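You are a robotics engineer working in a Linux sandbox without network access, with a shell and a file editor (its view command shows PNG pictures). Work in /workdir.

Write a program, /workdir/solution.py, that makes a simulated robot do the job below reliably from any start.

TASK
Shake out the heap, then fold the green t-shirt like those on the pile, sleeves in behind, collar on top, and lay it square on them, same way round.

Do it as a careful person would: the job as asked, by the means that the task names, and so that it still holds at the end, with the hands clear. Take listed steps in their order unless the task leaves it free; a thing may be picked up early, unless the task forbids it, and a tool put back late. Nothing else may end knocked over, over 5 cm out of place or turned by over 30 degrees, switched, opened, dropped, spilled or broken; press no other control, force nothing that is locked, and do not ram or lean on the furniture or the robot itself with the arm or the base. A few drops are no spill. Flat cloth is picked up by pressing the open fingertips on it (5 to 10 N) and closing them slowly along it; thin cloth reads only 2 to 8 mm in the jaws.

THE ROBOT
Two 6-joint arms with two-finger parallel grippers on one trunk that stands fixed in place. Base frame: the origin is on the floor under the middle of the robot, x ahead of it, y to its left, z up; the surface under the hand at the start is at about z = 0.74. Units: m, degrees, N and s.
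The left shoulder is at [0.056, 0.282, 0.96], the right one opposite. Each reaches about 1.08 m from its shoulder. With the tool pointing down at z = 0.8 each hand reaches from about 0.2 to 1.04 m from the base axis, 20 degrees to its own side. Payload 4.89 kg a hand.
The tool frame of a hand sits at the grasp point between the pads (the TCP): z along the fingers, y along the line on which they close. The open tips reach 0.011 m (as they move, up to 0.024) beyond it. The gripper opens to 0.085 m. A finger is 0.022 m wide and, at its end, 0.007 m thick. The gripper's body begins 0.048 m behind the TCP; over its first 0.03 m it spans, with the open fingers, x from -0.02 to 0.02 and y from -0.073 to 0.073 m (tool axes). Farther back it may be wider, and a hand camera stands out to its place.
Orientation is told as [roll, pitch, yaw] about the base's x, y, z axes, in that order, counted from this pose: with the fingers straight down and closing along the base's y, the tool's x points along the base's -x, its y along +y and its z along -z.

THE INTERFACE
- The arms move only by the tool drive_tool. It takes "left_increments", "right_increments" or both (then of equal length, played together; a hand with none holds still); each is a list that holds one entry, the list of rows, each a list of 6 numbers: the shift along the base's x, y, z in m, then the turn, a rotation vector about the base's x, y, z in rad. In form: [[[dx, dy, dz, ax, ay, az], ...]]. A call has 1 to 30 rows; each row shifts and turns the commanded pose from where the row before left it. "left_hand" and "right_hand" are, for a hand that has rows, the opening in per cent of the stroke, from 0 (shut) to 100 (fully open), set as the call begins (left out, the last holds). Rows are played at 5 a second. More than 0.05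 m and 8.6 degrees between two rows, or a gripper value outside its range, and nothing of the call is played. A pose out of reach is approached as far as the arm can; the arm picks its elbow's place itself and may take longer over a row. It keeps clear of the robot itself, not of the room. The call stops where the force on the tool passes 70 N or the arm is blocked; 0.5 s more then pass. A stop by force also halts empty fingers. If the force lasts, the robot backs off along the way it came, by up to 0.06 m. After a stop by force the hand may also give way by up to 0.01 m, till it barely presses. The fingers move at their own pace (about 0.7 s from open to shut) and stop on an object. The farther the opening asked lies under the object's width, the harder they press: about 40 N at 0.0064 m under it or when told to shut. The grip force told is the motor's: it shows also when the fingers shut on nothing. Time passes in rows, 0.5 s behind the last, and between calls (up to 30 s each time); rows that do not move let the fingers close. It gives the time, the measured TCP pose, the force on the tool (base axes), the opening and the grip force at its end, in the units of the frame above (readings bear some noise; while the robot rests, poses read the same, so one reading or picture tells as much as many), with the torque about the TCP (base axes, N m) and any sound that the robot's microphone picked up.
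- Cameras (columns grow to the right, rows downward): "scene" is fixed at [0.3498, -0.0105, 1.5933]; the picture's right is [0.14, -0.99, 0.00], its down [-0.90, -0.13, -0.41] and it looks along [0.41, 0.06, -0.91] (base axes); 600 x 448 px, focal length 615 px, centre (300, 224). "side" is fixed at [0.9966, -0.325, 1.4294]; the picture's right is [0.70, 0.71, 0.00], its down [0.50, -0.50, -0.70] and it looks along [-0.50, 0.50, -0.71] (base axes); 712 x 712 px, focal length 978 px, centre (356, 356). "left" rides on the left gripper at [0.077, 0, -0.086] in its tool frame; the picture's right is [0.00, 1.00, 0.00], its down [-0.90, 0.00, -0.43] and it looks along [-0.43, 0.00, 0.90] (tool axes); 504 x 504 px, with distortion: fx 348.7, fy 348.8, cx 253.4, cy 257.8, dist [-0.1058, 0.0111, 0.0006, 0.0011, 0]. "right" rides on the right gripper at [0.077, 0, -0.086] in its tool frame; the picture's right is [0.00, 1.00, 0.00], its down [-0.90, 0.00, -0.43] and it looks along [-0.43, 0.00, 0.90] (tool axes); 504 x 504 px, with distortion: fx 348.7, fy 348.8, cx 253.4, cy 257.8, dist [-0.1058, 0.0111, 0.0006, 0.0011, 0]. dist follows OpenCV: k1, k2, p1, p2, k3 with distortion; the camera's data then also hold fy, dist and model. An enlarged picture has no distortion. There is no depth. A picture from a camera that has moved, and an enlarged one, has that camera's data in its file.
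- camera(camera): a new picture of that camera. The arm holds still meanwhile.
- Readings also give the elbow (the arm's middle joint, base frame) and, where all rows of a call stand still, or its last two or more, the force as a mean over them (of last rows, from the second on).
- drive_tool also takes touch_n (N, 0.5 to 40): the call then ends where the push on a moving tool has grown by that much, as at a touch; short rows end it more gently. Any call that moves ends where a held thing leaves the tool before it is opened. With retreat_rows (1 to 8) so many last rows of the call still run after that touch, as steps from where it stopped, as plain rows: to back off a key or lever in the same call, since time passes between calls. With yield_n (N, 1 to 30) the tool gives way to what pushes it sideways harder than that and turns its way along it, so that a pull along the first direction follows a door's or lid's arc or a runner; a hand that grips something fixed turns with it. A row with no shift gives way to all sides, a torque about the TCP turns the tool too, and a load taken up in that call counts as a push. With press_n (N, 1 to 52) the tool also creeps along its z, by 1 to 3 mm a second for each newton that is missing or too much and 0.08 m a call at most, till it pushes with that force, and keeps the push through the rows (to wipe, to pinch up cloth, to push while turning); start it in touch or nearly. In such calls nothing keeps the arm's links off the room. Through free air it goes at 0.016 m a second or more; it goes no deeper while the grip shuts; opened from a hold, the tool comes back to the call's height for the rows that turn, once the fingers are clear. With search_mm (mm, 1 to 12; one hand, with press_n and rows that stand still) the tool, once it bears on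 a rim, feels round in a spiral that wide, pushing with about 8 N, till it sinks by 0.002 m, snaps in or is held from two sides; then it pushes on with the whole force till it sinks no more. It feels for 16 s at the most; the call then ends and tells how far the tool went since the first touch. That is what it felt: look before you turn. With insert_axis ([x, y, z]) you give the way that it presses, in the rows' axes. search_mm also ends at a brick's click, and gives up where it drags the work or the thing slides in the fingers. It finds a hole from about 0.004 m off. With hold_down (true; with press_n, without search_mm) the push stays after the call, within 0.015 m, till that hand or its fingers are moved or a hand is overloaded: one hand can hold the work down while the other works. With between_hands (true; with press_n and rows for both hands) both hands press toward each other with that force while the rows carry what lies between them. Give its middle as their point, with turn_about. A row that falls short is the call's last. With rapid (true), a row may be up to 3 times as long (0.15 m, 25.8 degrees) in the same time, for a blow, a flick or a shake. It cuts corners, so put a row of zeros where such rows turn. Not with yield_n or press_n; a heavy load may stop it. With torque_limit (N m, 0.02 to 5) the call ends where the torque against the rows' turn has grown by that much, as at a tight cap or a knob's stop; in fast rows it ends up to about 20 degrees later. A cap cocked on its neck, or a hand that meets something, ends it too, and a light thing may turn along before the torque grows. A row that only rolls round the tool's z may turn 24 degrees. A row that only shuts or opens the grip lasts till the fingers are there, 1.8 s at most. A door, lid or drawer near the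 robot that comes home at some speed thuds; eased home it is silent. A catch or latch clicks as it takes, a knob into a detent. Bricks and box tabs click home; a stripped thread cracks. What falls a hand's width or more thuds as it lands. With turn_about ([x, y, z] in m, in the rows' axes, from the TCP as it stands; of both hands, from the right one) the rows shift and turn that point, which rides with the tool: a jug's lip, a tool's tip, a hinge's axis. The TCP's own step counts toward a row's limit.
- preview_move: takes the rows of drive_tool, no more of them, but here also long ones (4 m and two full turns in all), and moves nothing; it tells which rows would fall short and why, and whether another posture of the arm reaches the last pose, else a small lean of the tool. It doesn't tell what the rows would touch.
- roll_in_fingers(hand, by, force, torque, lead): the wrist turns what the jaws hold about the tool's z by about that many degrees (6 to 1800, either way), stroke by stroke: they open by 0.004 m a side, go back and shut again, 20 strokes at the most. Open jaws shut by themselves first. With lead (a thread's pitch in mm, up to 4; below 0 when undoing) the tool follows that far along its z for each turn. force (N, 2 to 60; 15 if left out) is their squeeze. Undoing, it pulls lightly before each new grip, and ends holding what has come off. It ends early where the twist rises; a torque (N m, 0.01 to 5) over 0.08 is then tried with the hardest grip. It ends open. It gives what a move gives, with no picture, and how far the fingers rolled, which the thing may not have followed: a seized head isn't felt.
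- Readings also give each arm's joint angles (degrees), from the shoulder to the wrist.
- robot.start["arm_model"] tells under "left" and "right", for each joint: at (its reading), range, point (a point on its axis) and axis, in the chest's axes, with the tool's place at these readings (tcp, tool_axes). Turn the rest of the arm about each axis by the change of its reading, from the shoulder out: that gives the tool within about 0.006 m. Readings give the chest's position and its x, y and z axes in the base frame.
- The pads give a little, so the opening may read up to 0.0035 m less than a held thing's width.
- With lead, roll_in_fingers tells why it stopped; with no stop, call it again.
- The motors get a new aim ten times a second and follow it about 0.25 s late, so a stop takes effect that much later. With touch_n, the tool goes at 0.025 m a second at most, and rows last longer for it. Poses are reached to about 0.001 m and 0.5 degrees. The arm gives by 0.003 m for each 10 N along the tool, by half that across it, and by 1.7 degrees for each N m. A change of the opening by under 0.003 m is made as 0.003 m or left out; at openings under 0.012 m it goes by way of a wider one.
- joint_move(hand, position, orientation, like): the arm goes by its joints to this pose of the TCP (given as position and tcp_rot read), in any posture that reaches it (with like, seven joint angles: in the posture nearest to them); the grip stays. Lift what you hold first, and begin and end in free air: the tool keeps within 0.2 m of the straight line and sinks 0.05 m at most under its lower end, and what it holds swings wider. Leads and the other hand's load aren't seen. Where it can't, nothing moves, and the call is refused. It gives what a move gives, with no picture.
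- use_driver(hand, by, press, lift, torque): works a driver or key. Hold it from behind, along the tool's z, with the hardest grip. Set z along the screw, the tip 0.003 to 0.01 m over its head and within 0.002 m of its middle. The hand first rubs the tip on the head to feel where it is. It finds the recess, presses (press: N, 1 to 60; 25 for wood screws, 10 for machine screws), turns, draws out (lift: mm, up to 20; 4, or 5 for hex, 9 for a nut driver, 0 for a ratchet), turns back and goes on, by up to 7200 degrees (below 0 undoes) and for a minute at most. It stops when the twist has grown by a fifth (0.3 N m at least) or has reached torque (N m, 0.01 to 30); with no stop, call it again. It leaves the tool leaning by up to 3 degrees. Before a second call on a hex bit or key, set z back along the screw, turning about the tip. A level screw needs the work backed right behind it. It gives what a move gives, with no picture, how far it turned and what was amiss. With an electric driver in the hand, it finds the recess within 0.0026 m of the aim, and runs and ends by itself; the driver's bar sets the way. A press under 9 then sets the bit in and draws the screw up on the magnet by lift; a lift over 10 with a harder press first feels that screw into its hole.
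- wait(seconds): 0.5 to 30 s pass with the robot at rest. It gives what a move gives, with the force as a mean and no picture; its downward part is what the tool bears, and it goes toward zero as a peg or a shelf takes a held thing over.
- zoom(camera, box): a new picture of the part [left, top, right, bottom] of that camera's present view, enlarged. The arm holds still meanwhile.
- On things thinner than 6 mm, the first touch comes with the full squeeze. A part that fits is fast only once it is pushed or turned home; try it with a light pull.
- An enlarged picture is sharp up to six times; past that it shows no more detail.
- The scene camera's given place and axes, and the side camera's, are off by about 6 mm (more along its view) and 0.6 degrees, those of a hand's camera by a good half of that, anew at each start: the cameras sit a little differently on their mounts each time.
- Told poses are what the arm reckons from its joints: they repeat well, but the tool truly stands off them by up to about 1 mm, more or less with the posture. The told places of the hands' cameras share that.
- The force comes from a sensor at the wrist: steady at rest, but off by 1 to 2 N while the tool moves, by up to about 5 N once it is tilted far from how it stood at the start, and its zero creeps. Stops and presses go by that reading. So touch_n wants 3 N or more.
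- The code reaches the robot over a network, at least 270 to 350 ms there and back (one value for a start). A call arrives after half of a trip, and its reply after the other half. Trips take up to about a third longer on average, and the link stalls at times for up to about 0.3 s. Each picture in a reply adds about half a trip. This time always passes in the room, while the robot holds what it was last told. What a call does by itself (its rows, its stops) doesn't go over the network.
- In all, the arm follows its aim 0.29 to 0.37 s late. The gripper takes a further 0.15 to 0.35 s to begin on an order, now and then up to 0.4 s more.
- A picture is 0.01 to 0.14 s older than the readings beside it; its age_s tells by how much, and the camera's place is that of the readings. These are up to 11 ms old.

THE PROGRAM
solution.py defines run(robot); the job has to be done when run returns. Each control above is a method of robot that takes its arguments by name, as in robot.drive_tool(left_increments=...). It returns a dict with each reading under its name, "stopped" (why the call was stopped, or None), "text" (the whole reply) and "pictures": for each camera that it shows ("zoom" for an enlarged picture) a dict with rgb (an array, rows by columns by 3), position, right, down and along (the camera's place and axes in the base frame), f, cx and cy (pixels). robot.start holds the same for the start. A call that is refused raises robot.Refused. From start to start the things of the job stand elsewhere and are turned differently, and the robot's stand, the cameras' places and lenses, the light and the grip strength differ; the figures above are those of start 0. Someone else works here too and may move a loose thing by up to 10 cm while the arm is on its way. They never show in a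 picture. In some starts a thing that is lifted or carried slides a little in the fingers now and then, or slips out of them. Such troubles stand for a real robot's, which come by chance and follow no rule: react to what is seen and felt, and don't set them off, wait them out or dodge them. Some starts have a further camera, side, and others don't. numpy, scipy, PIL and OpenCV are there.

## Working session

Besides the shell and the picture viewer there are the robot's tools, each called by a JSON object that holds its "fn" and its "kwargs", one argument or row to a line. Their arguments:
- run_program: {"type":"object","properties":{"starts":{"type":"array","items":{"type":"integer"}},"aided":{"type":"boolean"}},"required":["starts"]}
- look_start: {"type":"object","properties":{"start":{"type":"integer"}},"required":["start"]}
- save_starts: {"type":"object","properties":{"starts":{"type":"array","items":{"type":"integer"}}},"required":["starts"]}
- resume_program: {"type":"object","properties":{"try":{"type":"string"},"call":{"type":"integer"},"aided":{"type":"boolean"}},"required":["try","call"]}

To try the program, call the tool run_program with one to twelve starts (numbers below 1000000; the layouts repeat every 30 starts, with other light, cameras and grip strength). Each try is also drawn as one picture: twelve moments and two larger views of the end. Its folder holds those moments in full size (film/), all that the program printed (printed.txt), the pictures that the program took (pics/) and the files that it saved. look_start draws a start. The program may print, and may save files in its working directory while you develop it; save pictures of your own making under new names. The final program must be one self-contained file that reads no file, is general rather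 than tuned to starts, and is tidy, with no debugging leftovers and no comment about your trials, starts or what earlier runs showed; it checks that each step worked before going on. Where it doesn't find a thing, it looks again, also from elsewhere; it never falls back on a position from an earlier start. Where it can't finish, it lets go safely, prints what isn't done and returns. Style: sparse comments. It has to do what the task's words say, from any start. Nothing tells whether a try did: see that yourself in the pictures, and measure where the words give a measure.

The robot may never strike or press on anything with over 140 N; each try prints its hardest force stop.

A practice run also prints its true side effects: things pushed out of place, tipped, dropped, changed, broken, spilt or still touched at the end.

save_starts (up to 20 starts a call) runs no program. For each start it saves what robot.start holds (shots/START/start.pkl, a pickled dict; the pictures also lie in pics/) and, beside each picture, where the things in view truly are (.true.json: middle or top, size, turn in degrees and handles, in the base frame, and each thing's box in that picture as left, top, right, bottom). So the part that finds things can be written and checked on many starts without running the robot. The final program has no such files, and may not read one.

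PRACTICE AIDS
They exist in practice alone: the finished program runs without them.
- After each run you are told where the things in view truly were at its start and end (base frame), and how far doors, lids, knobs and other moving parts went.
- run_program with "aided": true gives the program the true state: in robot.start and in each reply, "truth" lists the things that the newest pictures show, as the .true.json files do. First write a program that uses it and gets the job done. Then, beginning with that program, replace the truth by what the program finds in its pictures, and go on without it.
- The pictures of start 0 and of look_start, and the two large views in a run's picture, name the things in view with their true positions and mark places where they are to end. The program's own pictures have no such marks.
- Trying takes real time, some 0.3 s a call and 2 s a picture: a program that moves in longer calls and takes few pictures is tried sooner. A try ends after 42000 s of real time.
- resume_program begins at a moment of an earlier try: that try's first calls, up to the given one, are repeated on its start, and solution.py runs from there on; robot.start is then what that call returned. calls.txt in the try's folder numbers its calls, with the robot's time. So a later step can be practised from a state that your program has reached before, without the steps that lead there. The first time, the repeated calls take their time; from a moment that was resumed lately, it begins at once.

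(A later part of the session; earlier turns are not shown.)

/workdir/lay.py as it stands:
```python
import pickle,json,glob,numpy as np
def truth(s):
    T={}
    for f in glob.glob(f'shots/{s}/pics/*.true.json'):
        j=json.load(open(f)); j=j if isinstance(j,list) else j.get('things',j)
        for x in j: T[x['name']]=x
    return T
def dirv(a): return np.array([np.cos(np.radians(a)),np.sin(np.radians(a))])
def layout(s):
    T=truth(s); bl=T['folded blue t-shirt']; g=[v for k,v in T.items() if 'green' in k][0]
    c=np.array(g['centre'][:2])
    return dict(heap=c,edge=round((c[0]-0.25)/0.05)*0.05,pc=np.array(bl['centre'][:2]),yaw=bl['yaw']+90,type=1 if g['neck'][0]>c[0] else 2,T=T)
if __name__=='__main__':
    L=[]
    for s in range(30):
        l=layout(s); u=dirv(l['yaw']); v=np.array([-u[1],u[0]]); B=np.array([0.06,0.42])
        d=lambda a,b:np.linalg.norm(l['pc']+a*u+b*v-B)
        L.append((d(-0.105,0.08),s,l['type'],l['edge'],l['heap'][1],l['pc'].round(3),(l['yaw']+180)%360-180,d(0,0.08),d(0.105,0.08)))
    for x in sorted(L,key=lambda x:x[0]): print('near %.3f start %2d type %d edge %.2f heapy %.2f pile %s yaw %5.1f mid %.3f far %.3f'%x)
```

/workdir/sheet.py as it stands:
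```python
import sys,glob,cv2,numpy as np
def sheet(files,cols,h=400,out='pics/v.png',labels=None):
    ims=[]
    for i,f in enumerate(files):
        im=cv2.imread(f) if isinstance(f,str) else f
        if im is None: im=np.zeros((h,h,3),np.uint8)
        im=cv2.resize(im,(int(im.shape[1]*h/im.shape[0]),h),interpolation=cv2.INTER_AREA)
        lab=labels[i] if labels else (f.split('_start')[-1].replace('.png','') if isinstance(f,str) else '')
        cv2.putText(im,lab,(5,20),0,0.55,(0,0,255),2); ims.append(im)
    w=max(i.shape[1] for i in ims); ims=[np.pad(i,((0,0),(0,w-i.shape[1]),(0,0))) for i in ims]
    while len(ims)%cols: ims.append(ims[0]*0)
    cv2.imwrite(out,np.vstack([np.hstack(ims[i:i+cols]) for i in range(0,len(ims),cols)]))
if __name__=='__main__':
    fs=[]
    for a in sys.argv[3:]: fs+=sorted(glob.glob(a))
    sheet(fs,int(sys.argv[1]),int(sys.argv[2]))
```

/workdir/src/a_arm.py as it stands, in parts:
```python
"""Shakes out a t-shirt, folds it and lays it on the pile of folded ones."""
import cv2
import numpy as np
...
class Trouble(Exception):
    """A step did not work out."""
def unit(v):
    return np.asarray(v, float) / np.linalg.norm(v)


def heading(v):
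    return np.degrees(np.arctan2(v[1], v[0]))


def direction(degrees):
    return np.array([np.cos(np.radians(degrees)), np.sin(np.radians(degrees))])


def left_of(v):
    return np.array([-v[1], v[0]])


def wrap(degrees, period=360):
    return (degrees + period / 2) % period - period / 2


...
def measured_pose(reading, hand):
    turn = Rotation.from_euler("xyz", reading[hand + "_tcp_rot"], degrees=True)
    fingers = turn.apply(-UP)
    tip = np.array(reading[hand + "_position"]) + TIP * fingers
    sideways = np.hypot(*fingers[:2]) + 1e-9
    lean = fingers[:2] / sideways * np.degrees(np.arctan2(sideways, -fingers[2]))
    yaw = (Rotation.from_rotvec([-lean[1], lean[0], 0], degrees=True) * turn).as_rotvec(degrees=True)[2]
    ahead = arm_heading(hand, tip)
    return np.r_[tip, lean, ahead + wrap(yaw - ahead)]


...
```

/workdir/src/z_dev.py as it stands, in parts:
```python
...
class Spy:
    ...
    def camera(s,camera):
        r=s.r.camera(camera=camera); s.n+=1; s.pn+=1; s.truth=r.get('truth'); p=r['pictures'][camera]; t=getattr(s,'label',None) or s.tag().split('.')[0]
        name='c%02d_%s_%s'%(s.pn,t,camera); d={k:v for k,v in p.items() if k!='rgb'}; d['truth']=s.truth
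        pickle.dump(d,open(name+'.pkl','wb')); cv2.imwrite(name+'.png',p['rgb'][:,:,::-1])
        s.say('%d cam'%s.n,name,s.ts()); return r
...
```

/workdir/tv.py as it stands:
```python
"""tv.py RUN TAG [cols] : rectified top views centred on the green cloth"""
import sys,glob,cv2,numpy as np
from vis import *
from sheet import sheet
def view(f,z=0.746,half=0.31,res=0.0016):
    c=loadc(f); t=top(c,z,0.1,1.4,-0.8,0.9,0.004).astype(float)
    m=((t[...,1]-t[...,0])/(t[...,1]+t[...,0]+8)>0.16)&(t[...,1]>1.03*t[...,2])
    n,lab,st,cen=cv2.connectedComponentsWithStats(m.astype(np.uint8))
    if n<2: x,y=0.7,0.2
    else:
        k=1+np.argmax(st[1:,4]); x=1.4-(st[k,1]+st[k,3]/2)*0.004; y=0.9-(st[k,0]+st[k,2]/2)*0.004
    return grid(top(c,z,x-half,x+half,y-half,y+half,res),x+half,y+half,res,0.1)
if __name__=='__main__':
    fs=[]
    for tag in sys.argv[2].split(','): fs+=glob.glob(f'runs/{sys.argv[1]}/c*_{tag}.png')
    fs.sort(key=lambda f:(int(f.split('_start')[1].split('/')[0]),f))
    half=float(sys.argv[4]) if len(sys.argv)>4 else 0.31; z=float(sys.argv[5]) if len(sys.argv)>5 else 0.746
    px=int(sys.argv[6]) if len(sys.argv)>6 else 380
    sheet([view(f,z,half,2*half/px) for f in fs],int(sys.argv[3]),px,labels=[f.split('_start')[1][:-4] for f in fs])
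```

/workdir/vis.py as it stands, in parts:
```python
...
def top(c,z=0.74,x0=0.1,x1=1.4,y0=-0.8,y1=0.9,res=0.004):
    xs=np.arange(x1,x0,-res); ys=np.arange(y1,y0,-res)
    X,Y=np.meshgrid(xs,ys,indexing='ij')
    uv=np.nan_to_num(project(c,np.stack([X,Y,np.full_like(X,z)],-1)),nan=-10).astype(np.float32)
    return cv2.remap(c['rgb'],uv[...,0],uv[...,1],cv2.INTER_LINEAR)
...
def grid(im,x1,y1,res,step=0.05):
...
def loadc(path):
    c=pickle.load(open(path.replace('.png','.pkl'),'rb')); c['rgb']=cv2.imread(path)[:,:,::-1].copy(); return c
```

View /workdir/pics/v.png

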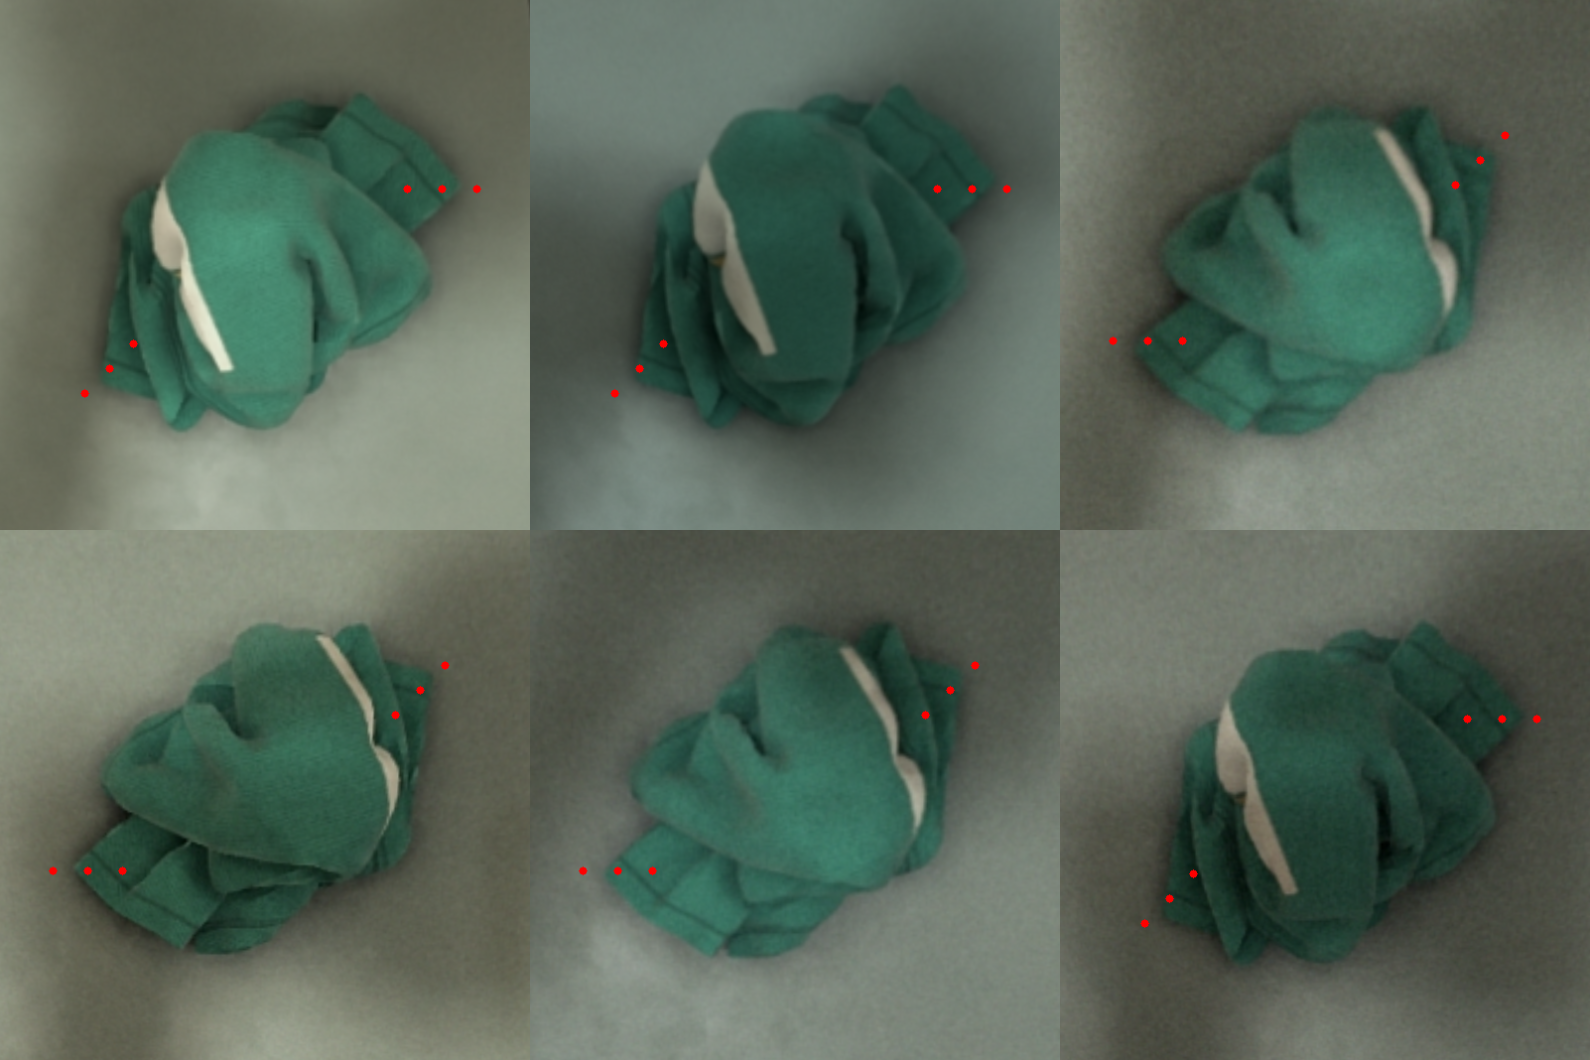

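```bash
cd /workdir; python3 tv.py '007_*' lay2_left,fold1_left 6 0.28 0.746 320; for s in 0 9 11 5; do grep -A8 " pinch n=1 " runs/007_start$s/log.txt | grep -v "own\|cam" | head -5 | cut -c1-260; done
```

```text
9 pinch n=1 t=11.4 r=241 | [0.641, 0.173, 0.746, 0, 0, 45] F[1.1, -1.6, 6.2] op2.3 | [0.75, -0.027, 0.744, 0, 0, 0] F[-0.1, 2.0, 7.0] op2.9  left joints allow a turn about the tool's z of: [230.0, -120.0] right joints allow a turn about the tool's z of: [150.0
10  n=7 t=13.8 r=327 | [0.716, 0.257, 1.117, 0, 1, 7] F[0.1, -0.8, -0.4] op2.3 | [0.643, -0.158, 1.116, 0, 0, -38] F[0.2, 0.4, -0.7] op2.9  left joints allow a turn about the tool's z of: [180.0, -160.0] right joints allow a turn about the tool's z of: [120.0,
11  n=5 t=16.6 r=417 | [0.722, 0.295, 1.117, 0, 1, 6] F[-0.7, -3.4, 0.1] op2.3 | [0.636, -0.196, 1.116, 0, 0, -38] F[0.7, 3.7, -0.7] op2.9 STOP stopped in row 5 (right hand): the force on the tool changed by as much as was asked; the commanded pose now l left 
width 0.4866061042782287
12  n=16 t=20.9 r=607 | [0.903, -0.0, 1.091, 25, -11, -73] F[0.4, -0.4, -1.6] op2.3 | [0.457, -0.0, 1.09, 0, 0, -118] F[0.2, 0.4, -0.7] op2.3  left joints allow a turn about the tool's z of: [120.0, -230.0] right joints allow a turn about the tool's z of: [20.
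9 pinch n=1 t=11.6 r=222 | [0.652, 0.168, 0.745, 0, 0, 0] F[1.0, 0.2, 7.1] op2.9 | [0.76, -0.032, 0.746, 0, 0, 45] F[-1.5, 1.1, 7.5] op2.4  left joints allow a turn about the tool's z of: [180.0, -160.0] right joints allow a turn about the tool's z of: [200.0,
10  n=7 t=13.9 r=311 | [0.716, 0.257, 1.117, 0, 0, -38] F[-0.3, -0.5, -0.3] op2.9 | [0.643, -0.158, 1.116, 0, 0, 7] F[0.3, 0.0, -0.5] op2.4  left joints allow a turn about the tool's z of: [140.0, -210.0] right joints allow a turn about the tool's z of: [170.0
11  n=5 t=16.9 r=394 | [0.723, 0.295, 1.117, 0, 0, -38] F[-0.6, -3.2, -0.3] op2.4 | [0.635, -0.196, 1.116, 0, 0, 7] F[0.3, 3.2, -0.9] op2.4 STOP stopped in row 5 (right hand): the force on the tool changed by as much as was asked; the commanded pose now l left
width 0.48746645313179976
12  n=16 t=21.1 r=580 | [0.903, 0.001, 1.091, 25, -11, -118] F[-1.0, -0.3, -0.2] op2.4 | [0.456, -0.0, 1.09, -1, 2, -74] F[-0.1, -0.1, -0.2] op2.4  left joints allow a turn about the tool's z of: [70.0, -270.0] right joints allow a turn about the tool's z of: 
9 pinch n=1 t=13.3 r=257 | [0.802, 0.267, 0.744, 0, 0, 0] F[0.8, -2.3, 7.9] op2.9 | [0.917, 0.075, 0.748, 15, 15, 44] F[0.0, 1.5, 8.1] op2.9  left joints allow a turn about the tool's z of: [170.0, -170.0] right joints allow a turn about the tool's z of: [190.
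10  n=9 t=16.4 r=366 | [0.736, 0.29, 1.116, 0, 0, -38] F[-0.2, -0.4, -0.3] op2.9 | [0.663, -0.126, 1.114, 0, 0, 6] F[0.2, 1.1, -0.9] op2.9  left joints allow a turn about the tool's z of: [130.0, -210.0] right joints allow a turn about the tool's z of: [160.0,
11  n=5 t=19.2 r=468 | [0.743, 0.325, 1.116, 0, 0, -38] F[-1.0, -2.8, 0.0] op2.9 | [0.657, -0.161, 1.114, 0, 0, 6] F[0.6, 3.1, -0.6] op2.9 STOP stopped in row 5 (right hand): the force on the tool changed by as much as was asked; the commanded pose now l left 
width 0.4814906474271214
12  n=16 t=23.4 r=685 | [0.996, 0.026, 1.09, 40, -19, -128] F[-0.5, 2.0, -3.1] op2.9 | [0.562, 0.1, 1.091, 1, 2, -84] F[0.9, -0.4, -0.4] op2.9  left joints allow a turn about the tool's z of: [60.0, -280.0] right joints allow a turn about the tool's z of: [50.
9 pinch n=1 t=10.8 r=220 | [0.402, 0.117, 0.744, 0, 0, 0] F[0.3, -1.0, 6.9] op2.8 | [0.511, -0.082, 0.746, 0, 0, 45] F[-1.6, 2.1, 8.0] op2.4  left joints allow a turn about the tool's z of: [200.0, -150.0] right joints allow a turn about the tool's z of: [190.
10  n=9 t=13.6 r=311 | [0.716, 0.257, 1.117, 0, 0, -38] F[-0.5, -0.8, -0.9] op2.4 | [0.643, -0.158, 1.118, 0, 0, 7] F[0.2, 0.4, -0.3] op2.4  left joints allow a turn about the tool's z of: [140.0, -210.0] right joints allow a turn about the tool's z of: [170.0
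11  n=5 t=16.4 r=404 | [0.722, 0.295, 1.117, 0, 0, -38] F[-0.6, -3.2, -0.7] op2.8 | [0.636, -0.195, 1.118, 0, 0, 7] F[0.3, 3.0, -0.2] op2.4 STOP stopped in row 5 (right hand): the force on the tool changed by as much as was asked; the commanded pose now l left
width 0.4861619137514528
12  n=16 t=20.8 r=607 | [0.902, 0.0, 1.09, 25, -12, -118] F[-0.9, 0.9, -2.6] op2.4 | [0.458, -0.0, 1.09, -2, 2, -74] F[0.8, -0.3, 0.0] op2.4  left joints allow a turn about the tool's z of: [70.0, -270.0] right joints allow a turn about the tool's z of: [60.0,
```

View /workdir/pics/v.png

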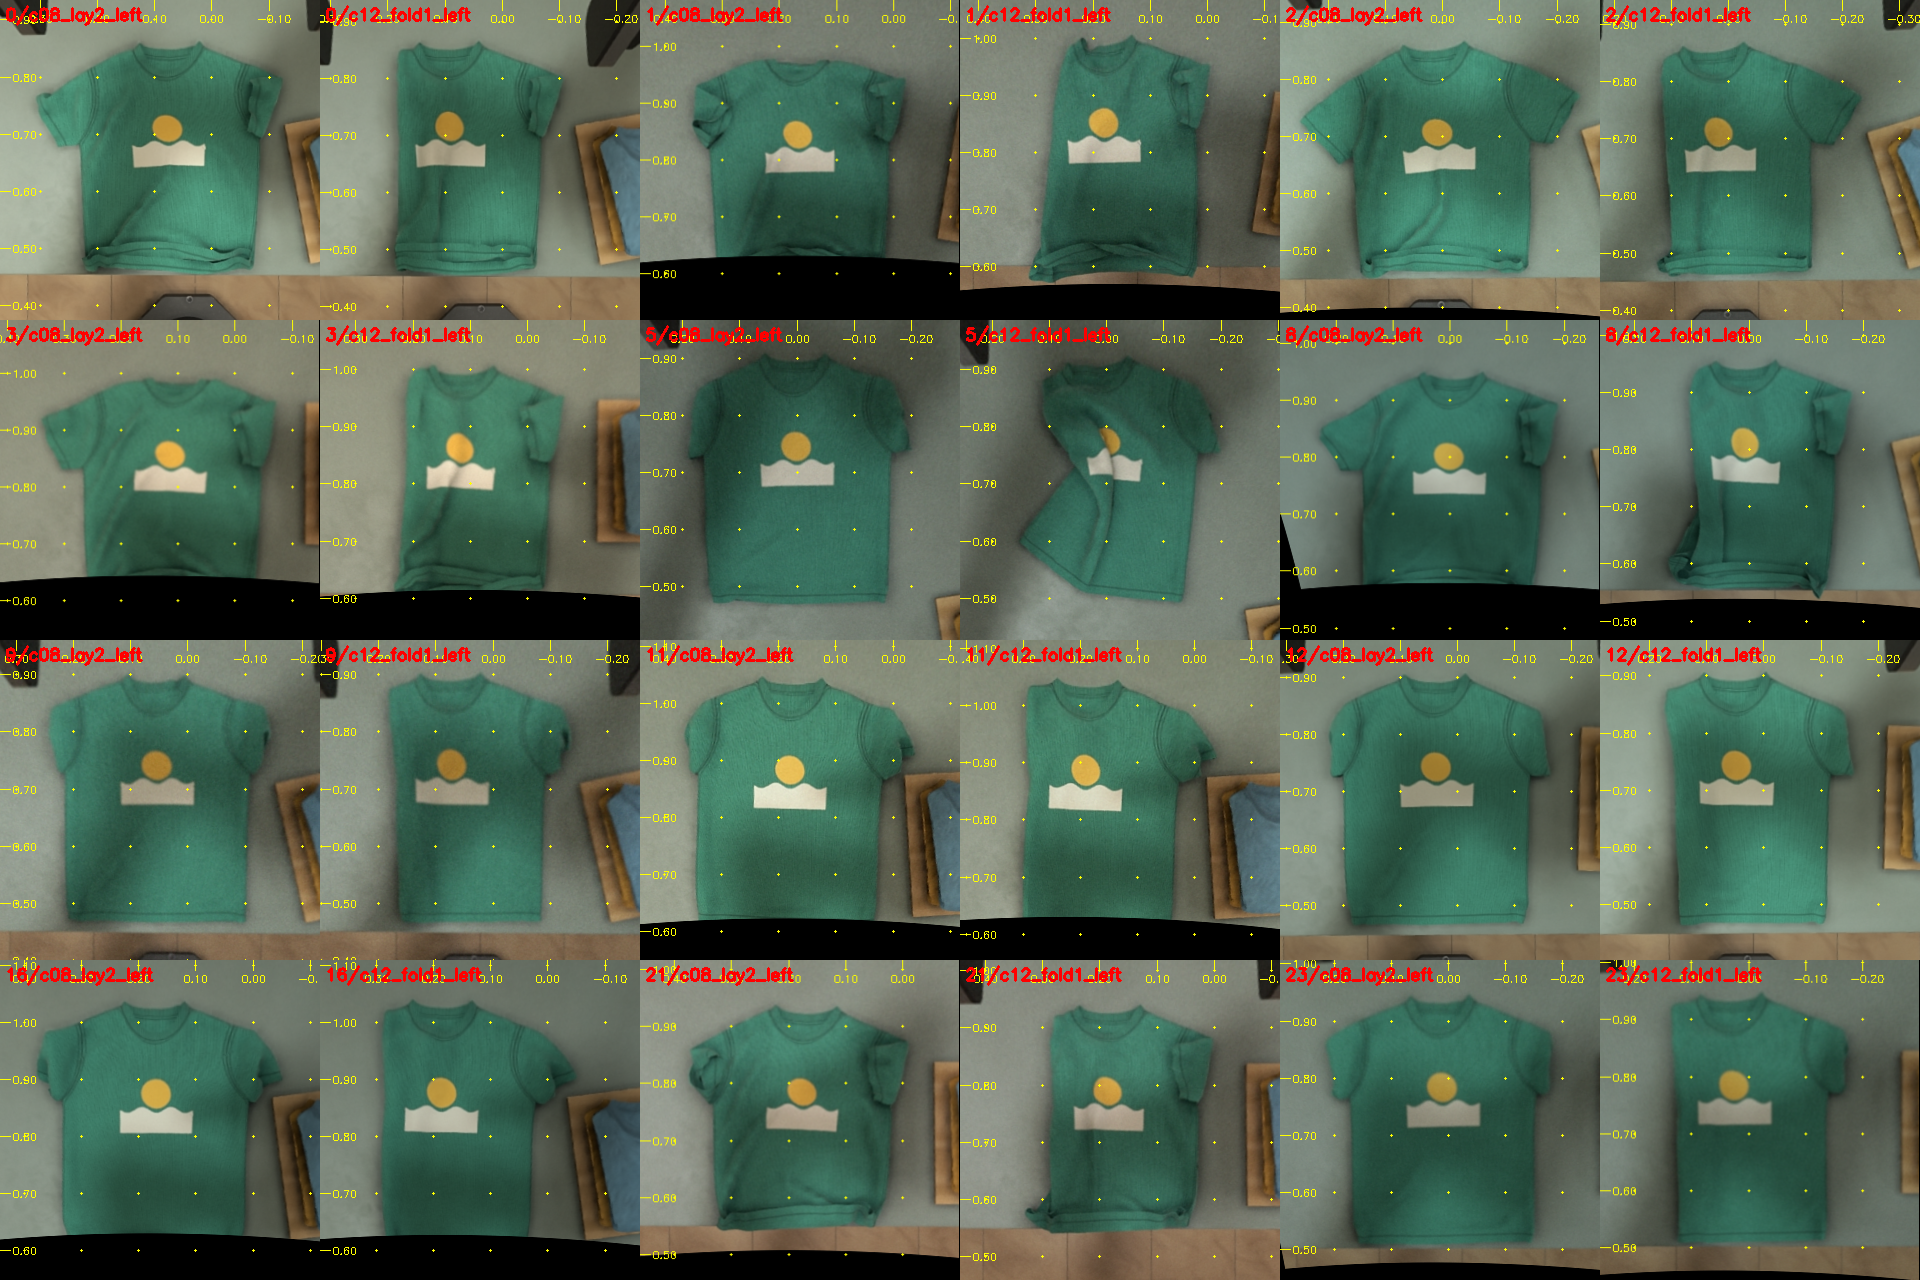

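```bash
cd /workdir; python3 - <<'E'
import lay,glob,cv2,numpy as np
from vis import *
from sheet import sheet
ims=[]
def crop(f,z,c,h=0.1):
    r=0.0005
    im=top(loadc(glob.glob(f)[0]),z,c[0]-h,c[0]+h,c[1]-h,c[1]+h,r)
    return grid(im,c[0]+h,c[1]+h,r,0.02)
ims.append(crop('runs/007_start12/*lay2_left.png',0.748,(0.84,0.04)))
ims.append(crop('runs/007_start16/*lay2_left.png',0.748,(0.98,0.16)))
ims.append(crop('runs/007_start23/*fold-1_left.png',0.752,(0.88,0.02)))
ims.append(crop('runs/007_start5/*lay2_left.png',0.748,(0.86,0.0)))
ims.append(crop('runs/007_start16/*close_right.png',0.79,(0.82,-0.15)))
ims.append(crop('runs/007_start21/*close_right.png',0.79,(0.78,-0.18)))
ims.append(crop('runs/007_start16/*top_right.png',0.81,(0.82,-0.15)))
ims.append(crop('runs/007_start23/*top_right.png',0.81,(0.78,-0.39)))
sheet(ims,4,400)
E
```

```text
(no output)
```

View /workdir/pics/v.png

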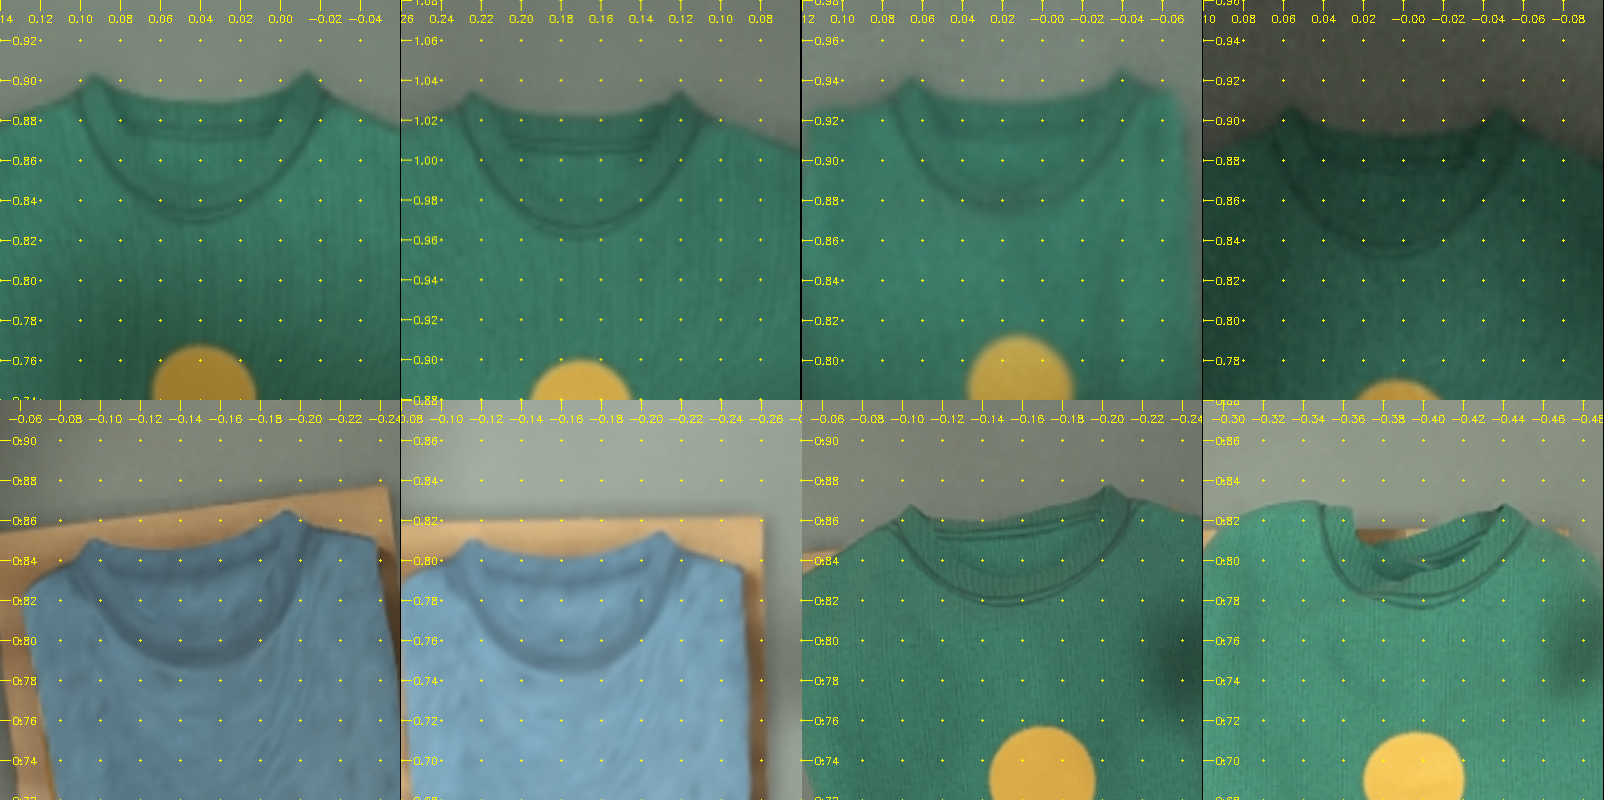

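```bash
cd /workdir; cat > src/b_see.py <<'E'


# ---- Seeing ----

CELL = 0.002
GRID = np.stack(np.meshgrid(np.arange(0.1, 1.26, CELL), np.arange(-0.76, 0.76, CELL), indexing="ij"), -1)
COLLAR_RADIUS = 0.058


def project(camera, points):
    d = points - np.asarray(camera["position"])
    depth = np.maximum(d @ np.asarray(camera["along"]), 1e-3)
    x, y = d @ np.asarray(camera["right"]) / depth, d @ np.asarray(camera["down"]) / depth
    k1, k2, p1, p2, k3 = camera.get("dist", np.zeros(5))
    r2 = np.minimum(x * x + y * y, 1.6)
    gain = 1 + r2 * (k1 + r2 * (k2 + r2 * k3))
    x, y = x * gain + 2 * p1 * x * y + p2 * (r2 + 2 * x * x), y * gain + p1 * (r2 + 2 * y * y) + 2 * p2 * x * y
    return camera["cx"] + camera["f"] * x, camera["cy"] + camera.get("fy", camera["f"]) * y


def sample(layer, points):
    index = np.clip(np.rint((points - GRID[0, 0]) / CELL).astype(int), 0, np.array(layer.shape[:2]) - 1)
    return layer[index[..., 0], index[..., 1]]


def patch(origin, axis, along, across):
    """A grid of points that spans the given ranges along an axis and to its left."""
    a, b = np.meshgrid(np.arange(*along, 2 * CELL), np.arange(*across, 2 * CELL))
    return origin + a.reshape(-1, 1) * axis + b.reshape(-1, 1) * left_of(axis)


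def blobs(mask, least):
    """The connected parts of at least that area, the largest first."""
    labels, _ = ndi.label(ndi.binary_opening(mask))
    areas = np.bincount(labels.ravel())[1:] * CELL ** 2
    return [labels == i + 1 for i in np.argsort(-areas) if areas[i] >= least]


class View:
    """A hand camera's picture laid flat on the plane at height z, its colours told against the table's."""

    def __init__(self, camera, z):
        self.camera, self.z = camera, z
        column, row = project(camera, np.concatenate([GRID, np.full(GRID.shape[:2] + (1,), z)], -1))
        smooth = cv2.GaussianBlur(camera["rgb"].astype(np.float32), (0, 0), 0.7)
        rgb = cv2.remap(smooth, column.astype(np.float32), row.astype(np.float32), cv2.INTER_LINEAR)
        across, down = abs(column / smooth.shape[1] - 0.5), row / smooth.shape[0]
        fingers = (down > 0.9) | ((across > 0.2) & (down > 0.59))
        self.seen = (across < 0.495) & (down > 0.005) & ~fingers
        self.light = np.log(rgb[..., 1] + 4)
        chroma = self.light[..., None] - np.log(rgb[..., ::2] + 4)
        grey = self.seen & (abs(chroma - [0.05, 0.08]).max(-1) < 0.13) & (rgb[..., 1] > 60)
        self.chroma = chroma - (np.median(chroma[grey], 0) if grey.any() else [0.05, 0.1])
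        self.green = self.seen & (self.chroma[..., 0] > 0.27) & (self.chroma[..., 1] > -0.07)
        self.table = self.seen & (abs(ndi.uniform_filter(self.chroma, (3, 3, 1))).max(-1) < 0.1) & (rgb[..., 1] > 45)

    def near_edge(self):
        """The x up to which the table is seen to come toward the robot."""
        top = blobs(self.table, 0)[0]
        return np.median(GRID[top.argmax(0)[top.sum(0) > 50], 0, 0])

    def shirt(self):
        parts = blobs(self.green, 0.008)
        return Garment(self, parts[0]) if parts else None

    def pile(self):
        """The top of the pile: an evenly coloured oblong of the size of a folded shirt."""
        soft = ndi.gaussian_filter(self.chroma, (1.5, 1.5, 0))
        slope = np.linalg.norm(np.gradient(soft, axis=(0, 1)), axis=(0, -1))
        coloured = self.seen & ~self.green & (abs(soft).max(-1) > 0.13)
        for part in blobs(coloured & (slope < 0.012), 0.012):
            alike = np.linalg.norm(self.chroma - np.median(soft[part], 0), axis=-1) < 0.17
            top = Garment(self, blobs(alike & ndi.binary_dilation(part, iterations=10), 0)[0])
            sides = cv2.minAreaRect(top.points.astype(np.float32))[1]
            if 0.1 < min(sides) and max(sides) < 0.33 and top.area > 0.7 * np.prod(sides):
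                return top
        return None


class Garment:
    """A shirt as one view shows it."""

    def __init__(self, view, cloth):
        self.view, self.cloth = view, cloth
        self.mask = ndi.binary_fill_holes(cloth)
        self.points = GRID[self.mask]
        self.centre = self.points.mean(0)
        self.area = len(self.points) * CELL ** 2
        self.whole = view.seen[ndi.binary_dilation(self.mask, iterations=3)].all()
        self.face_up = (self.mask & ~cloth).sum() * CELL ** 2 > 0.003

    def span(self, origin, axis, band=0.005):
        """How far the outline reaches back and forth on the line along the axis."""
        offsets = self.points - origin
        reach = (offsets @ axis)[abs(offsets @ left_of(axis)) < band]
        if len(reach) < 5:
            raise Trouble("the shirt is not where it should be")
        return np.percentile(reach, [0.5, 99.5])

    def corners(self):
        """The outline's convex corners, each with its outward direction."""
        outline = max(cv2.findContours(self.mask.astype(np.uint8), cv2.RETR_EXTERNAL, cv2.CHAIN_APPROX_NONE)[0], key=len)
        found = []
        for column, row in cv2.approxPolyDP(outline, 0.007 / CELL, True)[:, 0]:
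            tip = GRID[row, column]
            near = self.points[np.linalg.norm(self.points - tip, axis=1) < 0.025]
            if len(near) * CELL ** 2 < 0.43 * np.pi * 0.025 ** 2:
                outward = unit(tip - near.mean(0))
                found.append((near[np.argsort(near @ outward)[-3:]].mean(0), outward))
        return found

    def hem(self):
        """The hem's corners, left and right as seen toward the collar, if the body lies flat."""
        best, score = None, 0.9
        for (left, _), (right, _) in itertools.permutations(self.corners(), 2):
            half = np.linalg.norm(left - right) / 2
            if not 0.13 < half < 0.175:
                continue
            middle, axis = (left + right) / 2, -left_of(unit(left - right))
            body = patch(middle, axis, (0.015, 0.19), (0.02 - half, half - 0.02))
            around = (((-0.04, -0.02), (-half, half)), ((0, 0.15), (half + 0.035, half + 0.05)),
                      ((0, 0.15), (-half - 0.05, -half - 0.035)))
            fit = sample(self.mask, body).mean() - max(sample(self.mask, patch(middle, axis, *a)).mean() for a in around)
            if fit > score:
                best, score = (middle, axis), fit
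        if best is None:
            return None
        middle, axis = best
        lower = self.points[(self.points - middle) @ axis < 0.06]
        return np.array([lower[np.argsort(lower @ (s * left_of(axis) - axis))[-3:]].mean(0) for s in (1, -1)])

    def collar(self, axis):
        """The centre of the collar seam's arc at the end that the axis points to, and how dark the arc is."""
        light = self.view.light
        seams = ndi.gaussian_filter(light, 4) - ndi.gaussian_filter(light, 1)
        seams = np.clip(seams, -0.04, 0.04) * ndi.binary_erosion(self.cloth, iterations=3)
        end = self.span(self.centre, axis, 0.06)[1]
        centres = patch(self.centre, axis, (end - 0.026, end + 0.018), (-0.07, 0.07))
        arc = direction(heading(-axis) + np.arange(-70, 71, 2.5)).T * COLLAR_RADIUS
        darkness = sample(seams, centres[:, None] + arc).mean(1)
        return centres[darkness > 0.9 * darkness.max()].mean(0) if darkness.max() > 0 else centres.mean(0), darkness.max()


class Pile:
    """The place, size and heading of the pile's top shirt."""

    def __init__(self, top):
        self.z = top.view.z
        corners = cv2.boxPoints(cv2.minAreaRect(top.points.astype(np.float32)))
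        axis = unit(max(corners[1] - corners[0], corners[2] - corners[1], key=np.linalg.norm))
        axis = max(axis, -axis, key=lambda a: top.collar(a)[1])
        levels = np.linspace(-0.07, 0.07, 8)
        sides = np.array([top.span(top.centre + k * axis, left_of(axis)) for k in levels])
        slope, shift = np.polyfit(levels, sides.mean(1), 1)
        self.axis = unit(axis + slope * left_of(axis))
        middle = top.centre + shift * left_of(axis)
        back, front = top.span(middle, self.axis, 0.07)
        self.centre = middle + (back + front) / 2 * self.axis
        self.length, self.width = front - back, np.median(sides[:, 1] - sides[:, 0])


def height_between(first, second):
    """The height of a flat thing that two views show from different places."""
    eyes = np.array([g.view.camera["position"] for g in (first, second)])
    rays = np.array([np.r_[g.centre, g.view.z] for g in (first, second)]) - eyes
    lengths = np.linalg.lstsq(rays.T * [1, -1], eyes[1] - eyes[0], rcond=None)[0]
    return (eyes + lengths[:, None] * rays)[:, 2].mean()
E
sed -i 's/^import cv2$/import itertools\n\nimport cv2/' src/a_arm.py
cat > tp.py <<'E'
import glob,numpy as np,cv2,lay,time,sys
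from vis import loadc
exec(open('src/a_arm.py').read()+open('src/b_see.py').read())
def L1(s,tag): return loadc(glob.glob(f'runs/007_start{s}/c*_{tag}.png')[0])
def green(c): return [x for x in c['truth'] if 'green' in x['name']][0]
if __name__=='__main__':
  for s in (0,1,2,3,5,8,9,11,12,16,21,23):
    L=lay.layout(s); t=time.process_time()
    v=View(L1(s,'survey_left'),0.745); g=v.shirt(); print(s,'edge %.3f (%.2f)'%(v.near_edge(),L['edge']),'whole',g.whole,end=' ')
    a=View(L1(s,'survey_right'),0.78).pile(); b=View(L1(s,'close_right'),0.79).pile(); p=Pile(b)
    print('z %.3f'%height_between(a,b),a.whole,b.whole,'pile d',((p.centre-L['pc'])*1000).round(),'yaw %.1f'%wrap(heading(p.axis)-L['yaw']),'size %.3f %.3f'%(p.width,p.length),'col %.4f %.4f'%(b.collar(p.axis)[1],b.collar(-p.axis)[1]),end=' ')
    g=View(L1(s,'close_left'),0.745).shirt(); A,B=max(itertools.combinations(g.corners(),2),key=lambda p:np.linalg.norm(p[0][0]-p[1][0])); sg=1 if L['type']==1 else -1
    print('\n     cuffs',[((sg*(q[0]-0.01*q[1]-L['heap'])*1000).round().tolist(),round(heading(sg*q[1]))) for q in sorted((A,B),key=lambda q:sg*q[1][1])],'heap hem',g.hem(),end=' ')
    c=L1(s,'lay1_left'); g=View(c,0.745).shirt(); H=np.array(green(c)['own_corners'])[:2,:2]; h=g.hem()
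    print('lay1 face',g.face_up,g.whole,'hem err',None if h is None else ((h-(H if g.face_up else H[::-1]))*1000).round().tolist(),'cpu %.1f'%(time.process_time()-t))
E
python3 tp.py
```

```text
0 edge 0.454 (0.45) whole True z 0.767 True True pile d [-11.  -2.] yaw 0.9 size 0.169 0.203 col 0.0352 0.0054 
     cuffs [([47.0, -105.0], -76), ([-64.0, 88.0], 133)] heap hem None lay1 face False True hem err [[4.0, 3.0], [-5.0, 4.0]] cpu 0.8
1 edge 0.598 (0.60) whole True z 0.779 True True pile d [-4.  1.] yaw 1.0 size 0.171 0.205 col 0.0375 0.0077 
     cuffs [([48.0, -107.0], -84), ([-67.0, 87.0], 130)] heap hem None lay1 face False True hem err [[3.0, 2.0], [-7.0, 3.0]] cpu 0.7
2 edge 0.452 (0.45) whole False z 0.784 True True pile d [-3. -2.] yaw 1.4 size 0.170 0.204 col 0.0351 0.0085 
     cuffs [([52.0, -106.0], -80), ([-65.0, 89.0], 129)] heap hem None lay1 face False True hem err [[3.0, 2.0], [0.0, 4.0]] cpu 0.7
3 edge 0.602 (0.60) whole True z 0.764 True True pile d [-8.  3.] yaw 1.1 size 0.168 0.201 col 0.0363 0.0074 
     cuffs [([54.0, -109.0], -84), ([-60.0, 84.0], 133)] heap hem None lay1 face False True hem err [[5.0, -2.0], [0.0, 2.0]] cpu 0.7
5 edge 0.268 (0.20) whole True z 0.776 True True pile d [-4.  3.] yaw 1.5 size 0.169 0.204 col 0.0343 0.0072 
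     cuffs [([48.0, -103.0], -82), ([-68.0, 90.0], 121)] heap hem None lay1 face True True hem err [[7.0, -5.0], [2.0, 1.0]] cpu 0.7
8 edge 0.552 (0.55) whole False z 0.777 False True pile d [-7.  4.] yaw 1.0 size 0.169 0.204 col 0.0360 0.0062 
     cuffs [([52.0, -108.0], -84), ([-62.0, 86.0], 123)] heap hem None lay1 face False True hem err [[6.0, 0.0], [-3.0, 3.0]] cpu 0.7
9 edge 0.449 (0.45) whole True z 0.758 True True pile d [-8.  1.] yaw 1.7 size 0.168 0.201 col 0.0333 0.0068 
     cuffs [([53.0, -102.0], -87), ([-60.0, 92.0], 122)] heap hem None lay1 face True True hem err [[-3.0, -4.0], [-9.0, -4.0]] cpu 0.7
11 edge 0.602 (0.60) whole True z 0.761 False True pile d [-2.  1.] yaw 1.2 size 0.169 0.203 col 0.0356 0.0072 
     cuffs [([44.0, -102.0], -80), ([-66.0, 90.0], 120)] heap hem None lay1 face True True hem err [[5.0, -3.0], [-1.0, -1.0]] cpu 0.7
12 edge 0.450 (0.45) whole True z 0.787 True True pile d [ 1. -2.] yaw 0.9 size 0.170 0.205 col 0.0370 0.0071 
     cuffs [([51.0, -112.0], -87), ([-65.0, 83.0], 116)] heap hem None lay1 face True True hem err [[2.0, 4.0], [-1.0, 6.0]] cpu 0.7
16 edge 0.598 (0.60) whole True z 0.780 False True pile d [-7. -5.] yaw 1.4 size 0.173 0.207 col 0.0382 0.0069 
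     cuffs [([50.0, -105.0], -85), ([-64.0, 90.0], 122)] heap hem None lay1 face True True hem err [[0.0, -6.0], [-3.0, -2.0]] cpu 0.7
21 edge 0.550 (0.55) whole True z 0.765 False True pile d [-7.  2.] yaw 1.9 size 0.166 0.200 col 0.0340 0.0059 
     cuffs [([48.0, -107.0], -84), ([-66.0, 88.0], 132)] heap hem None lay1 face False True hem err None cpu 0.7
23 edge 0.502 (0.50) whole False z 0.781 False True pile d [-6.  1.] yaw 1.3 size 0.170 0.205 col 0.0359 0.0068 
     cuffs [([47.0, -107.0], -81), ([-66.0, 86.0], 123)] heap hem None lay1 face True True hem err [[6.0, -2.0], [-3.0, 2.0]] cpu 0.7
```

```bash
cd /workdir; cat > t3.py <<'E'
from tp import *
from vis import top,grid
from sheet import sheet
ims=[]
for s,tag,z in ((21,'close_right',0.78),(12,'close_right',0.78),(21,'lay1_left',0.745)):
    L=lay.layout(s); c=L1(s,tag); C=L['pc'] if z>0.75 else np.array([0.75,0.18]); h=0.16 if z>0.75 else 0.3; r=2*h/640
    im=grid(top(c,z,C[0]-h,C[0]+h,C[1]-h,C[1]+h,r),C[0]+h,C[1]+h,r)
    px=lambda p:(int((C[1]+h-p[1])/r),int((C[0]+h-p[0])/r))
    u=direction(L['yaw']); v=left_of(u)
    if z>0.75:
        cv2.polylines(im,[np.array([px(C+a*0.1145*u+b*0.0945*v) for a,b in ((1,1),(1,-1),(-1,-1),(-1,1))])],True,(0,0,255),1)
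        g=View(c,z).pile()
    else:
        g=View(c,z).shirt()
        for p,o in g.corners(): cv2.circle(im,px(p),5,(0,0,255),1)
    for p in GRID[g.mask&~ndi.binary_erosion(g.mask)]: cv2.circle(im,px(p),0,(0,255,0),1)
    ims.append(im)
sheet(ims,3,640)
print({k:v for k,v in lay.layout(21)['T'].items() if 'green' not in k})
E
python3 t3.py
```

```text
{'folded blue t-shirt': {'name': 'folded blue t-shirt', 'centre': [0.712, -0.171, 0.779], 'size': [0.189, 0.229, 0.021], 'yaw': -88.0, 'tilt': 0, 'foot_top_z': [0.769, 0.79]}, 'folded yellow t-shirt': {'name': 'folded yellow t-shirt', 'centre': [0.722, -0.166, 0.758], 'size': [0.189, 0.229, 0.021], 'yaw': -91.0, 'tilt': 0, 'foot_top_z': [0.746, 0.77]}, 'linen board': {'name': 'linen board', 'centre': [0.717, -0.166, 0.744], 'size': [0.22, 0.25, 0.008], 'yaw': -89.0, 'tilt': 0, 'foot_top_z': [0.74, 0.748], 'box': [-23, 259, -12, 293]}}
```

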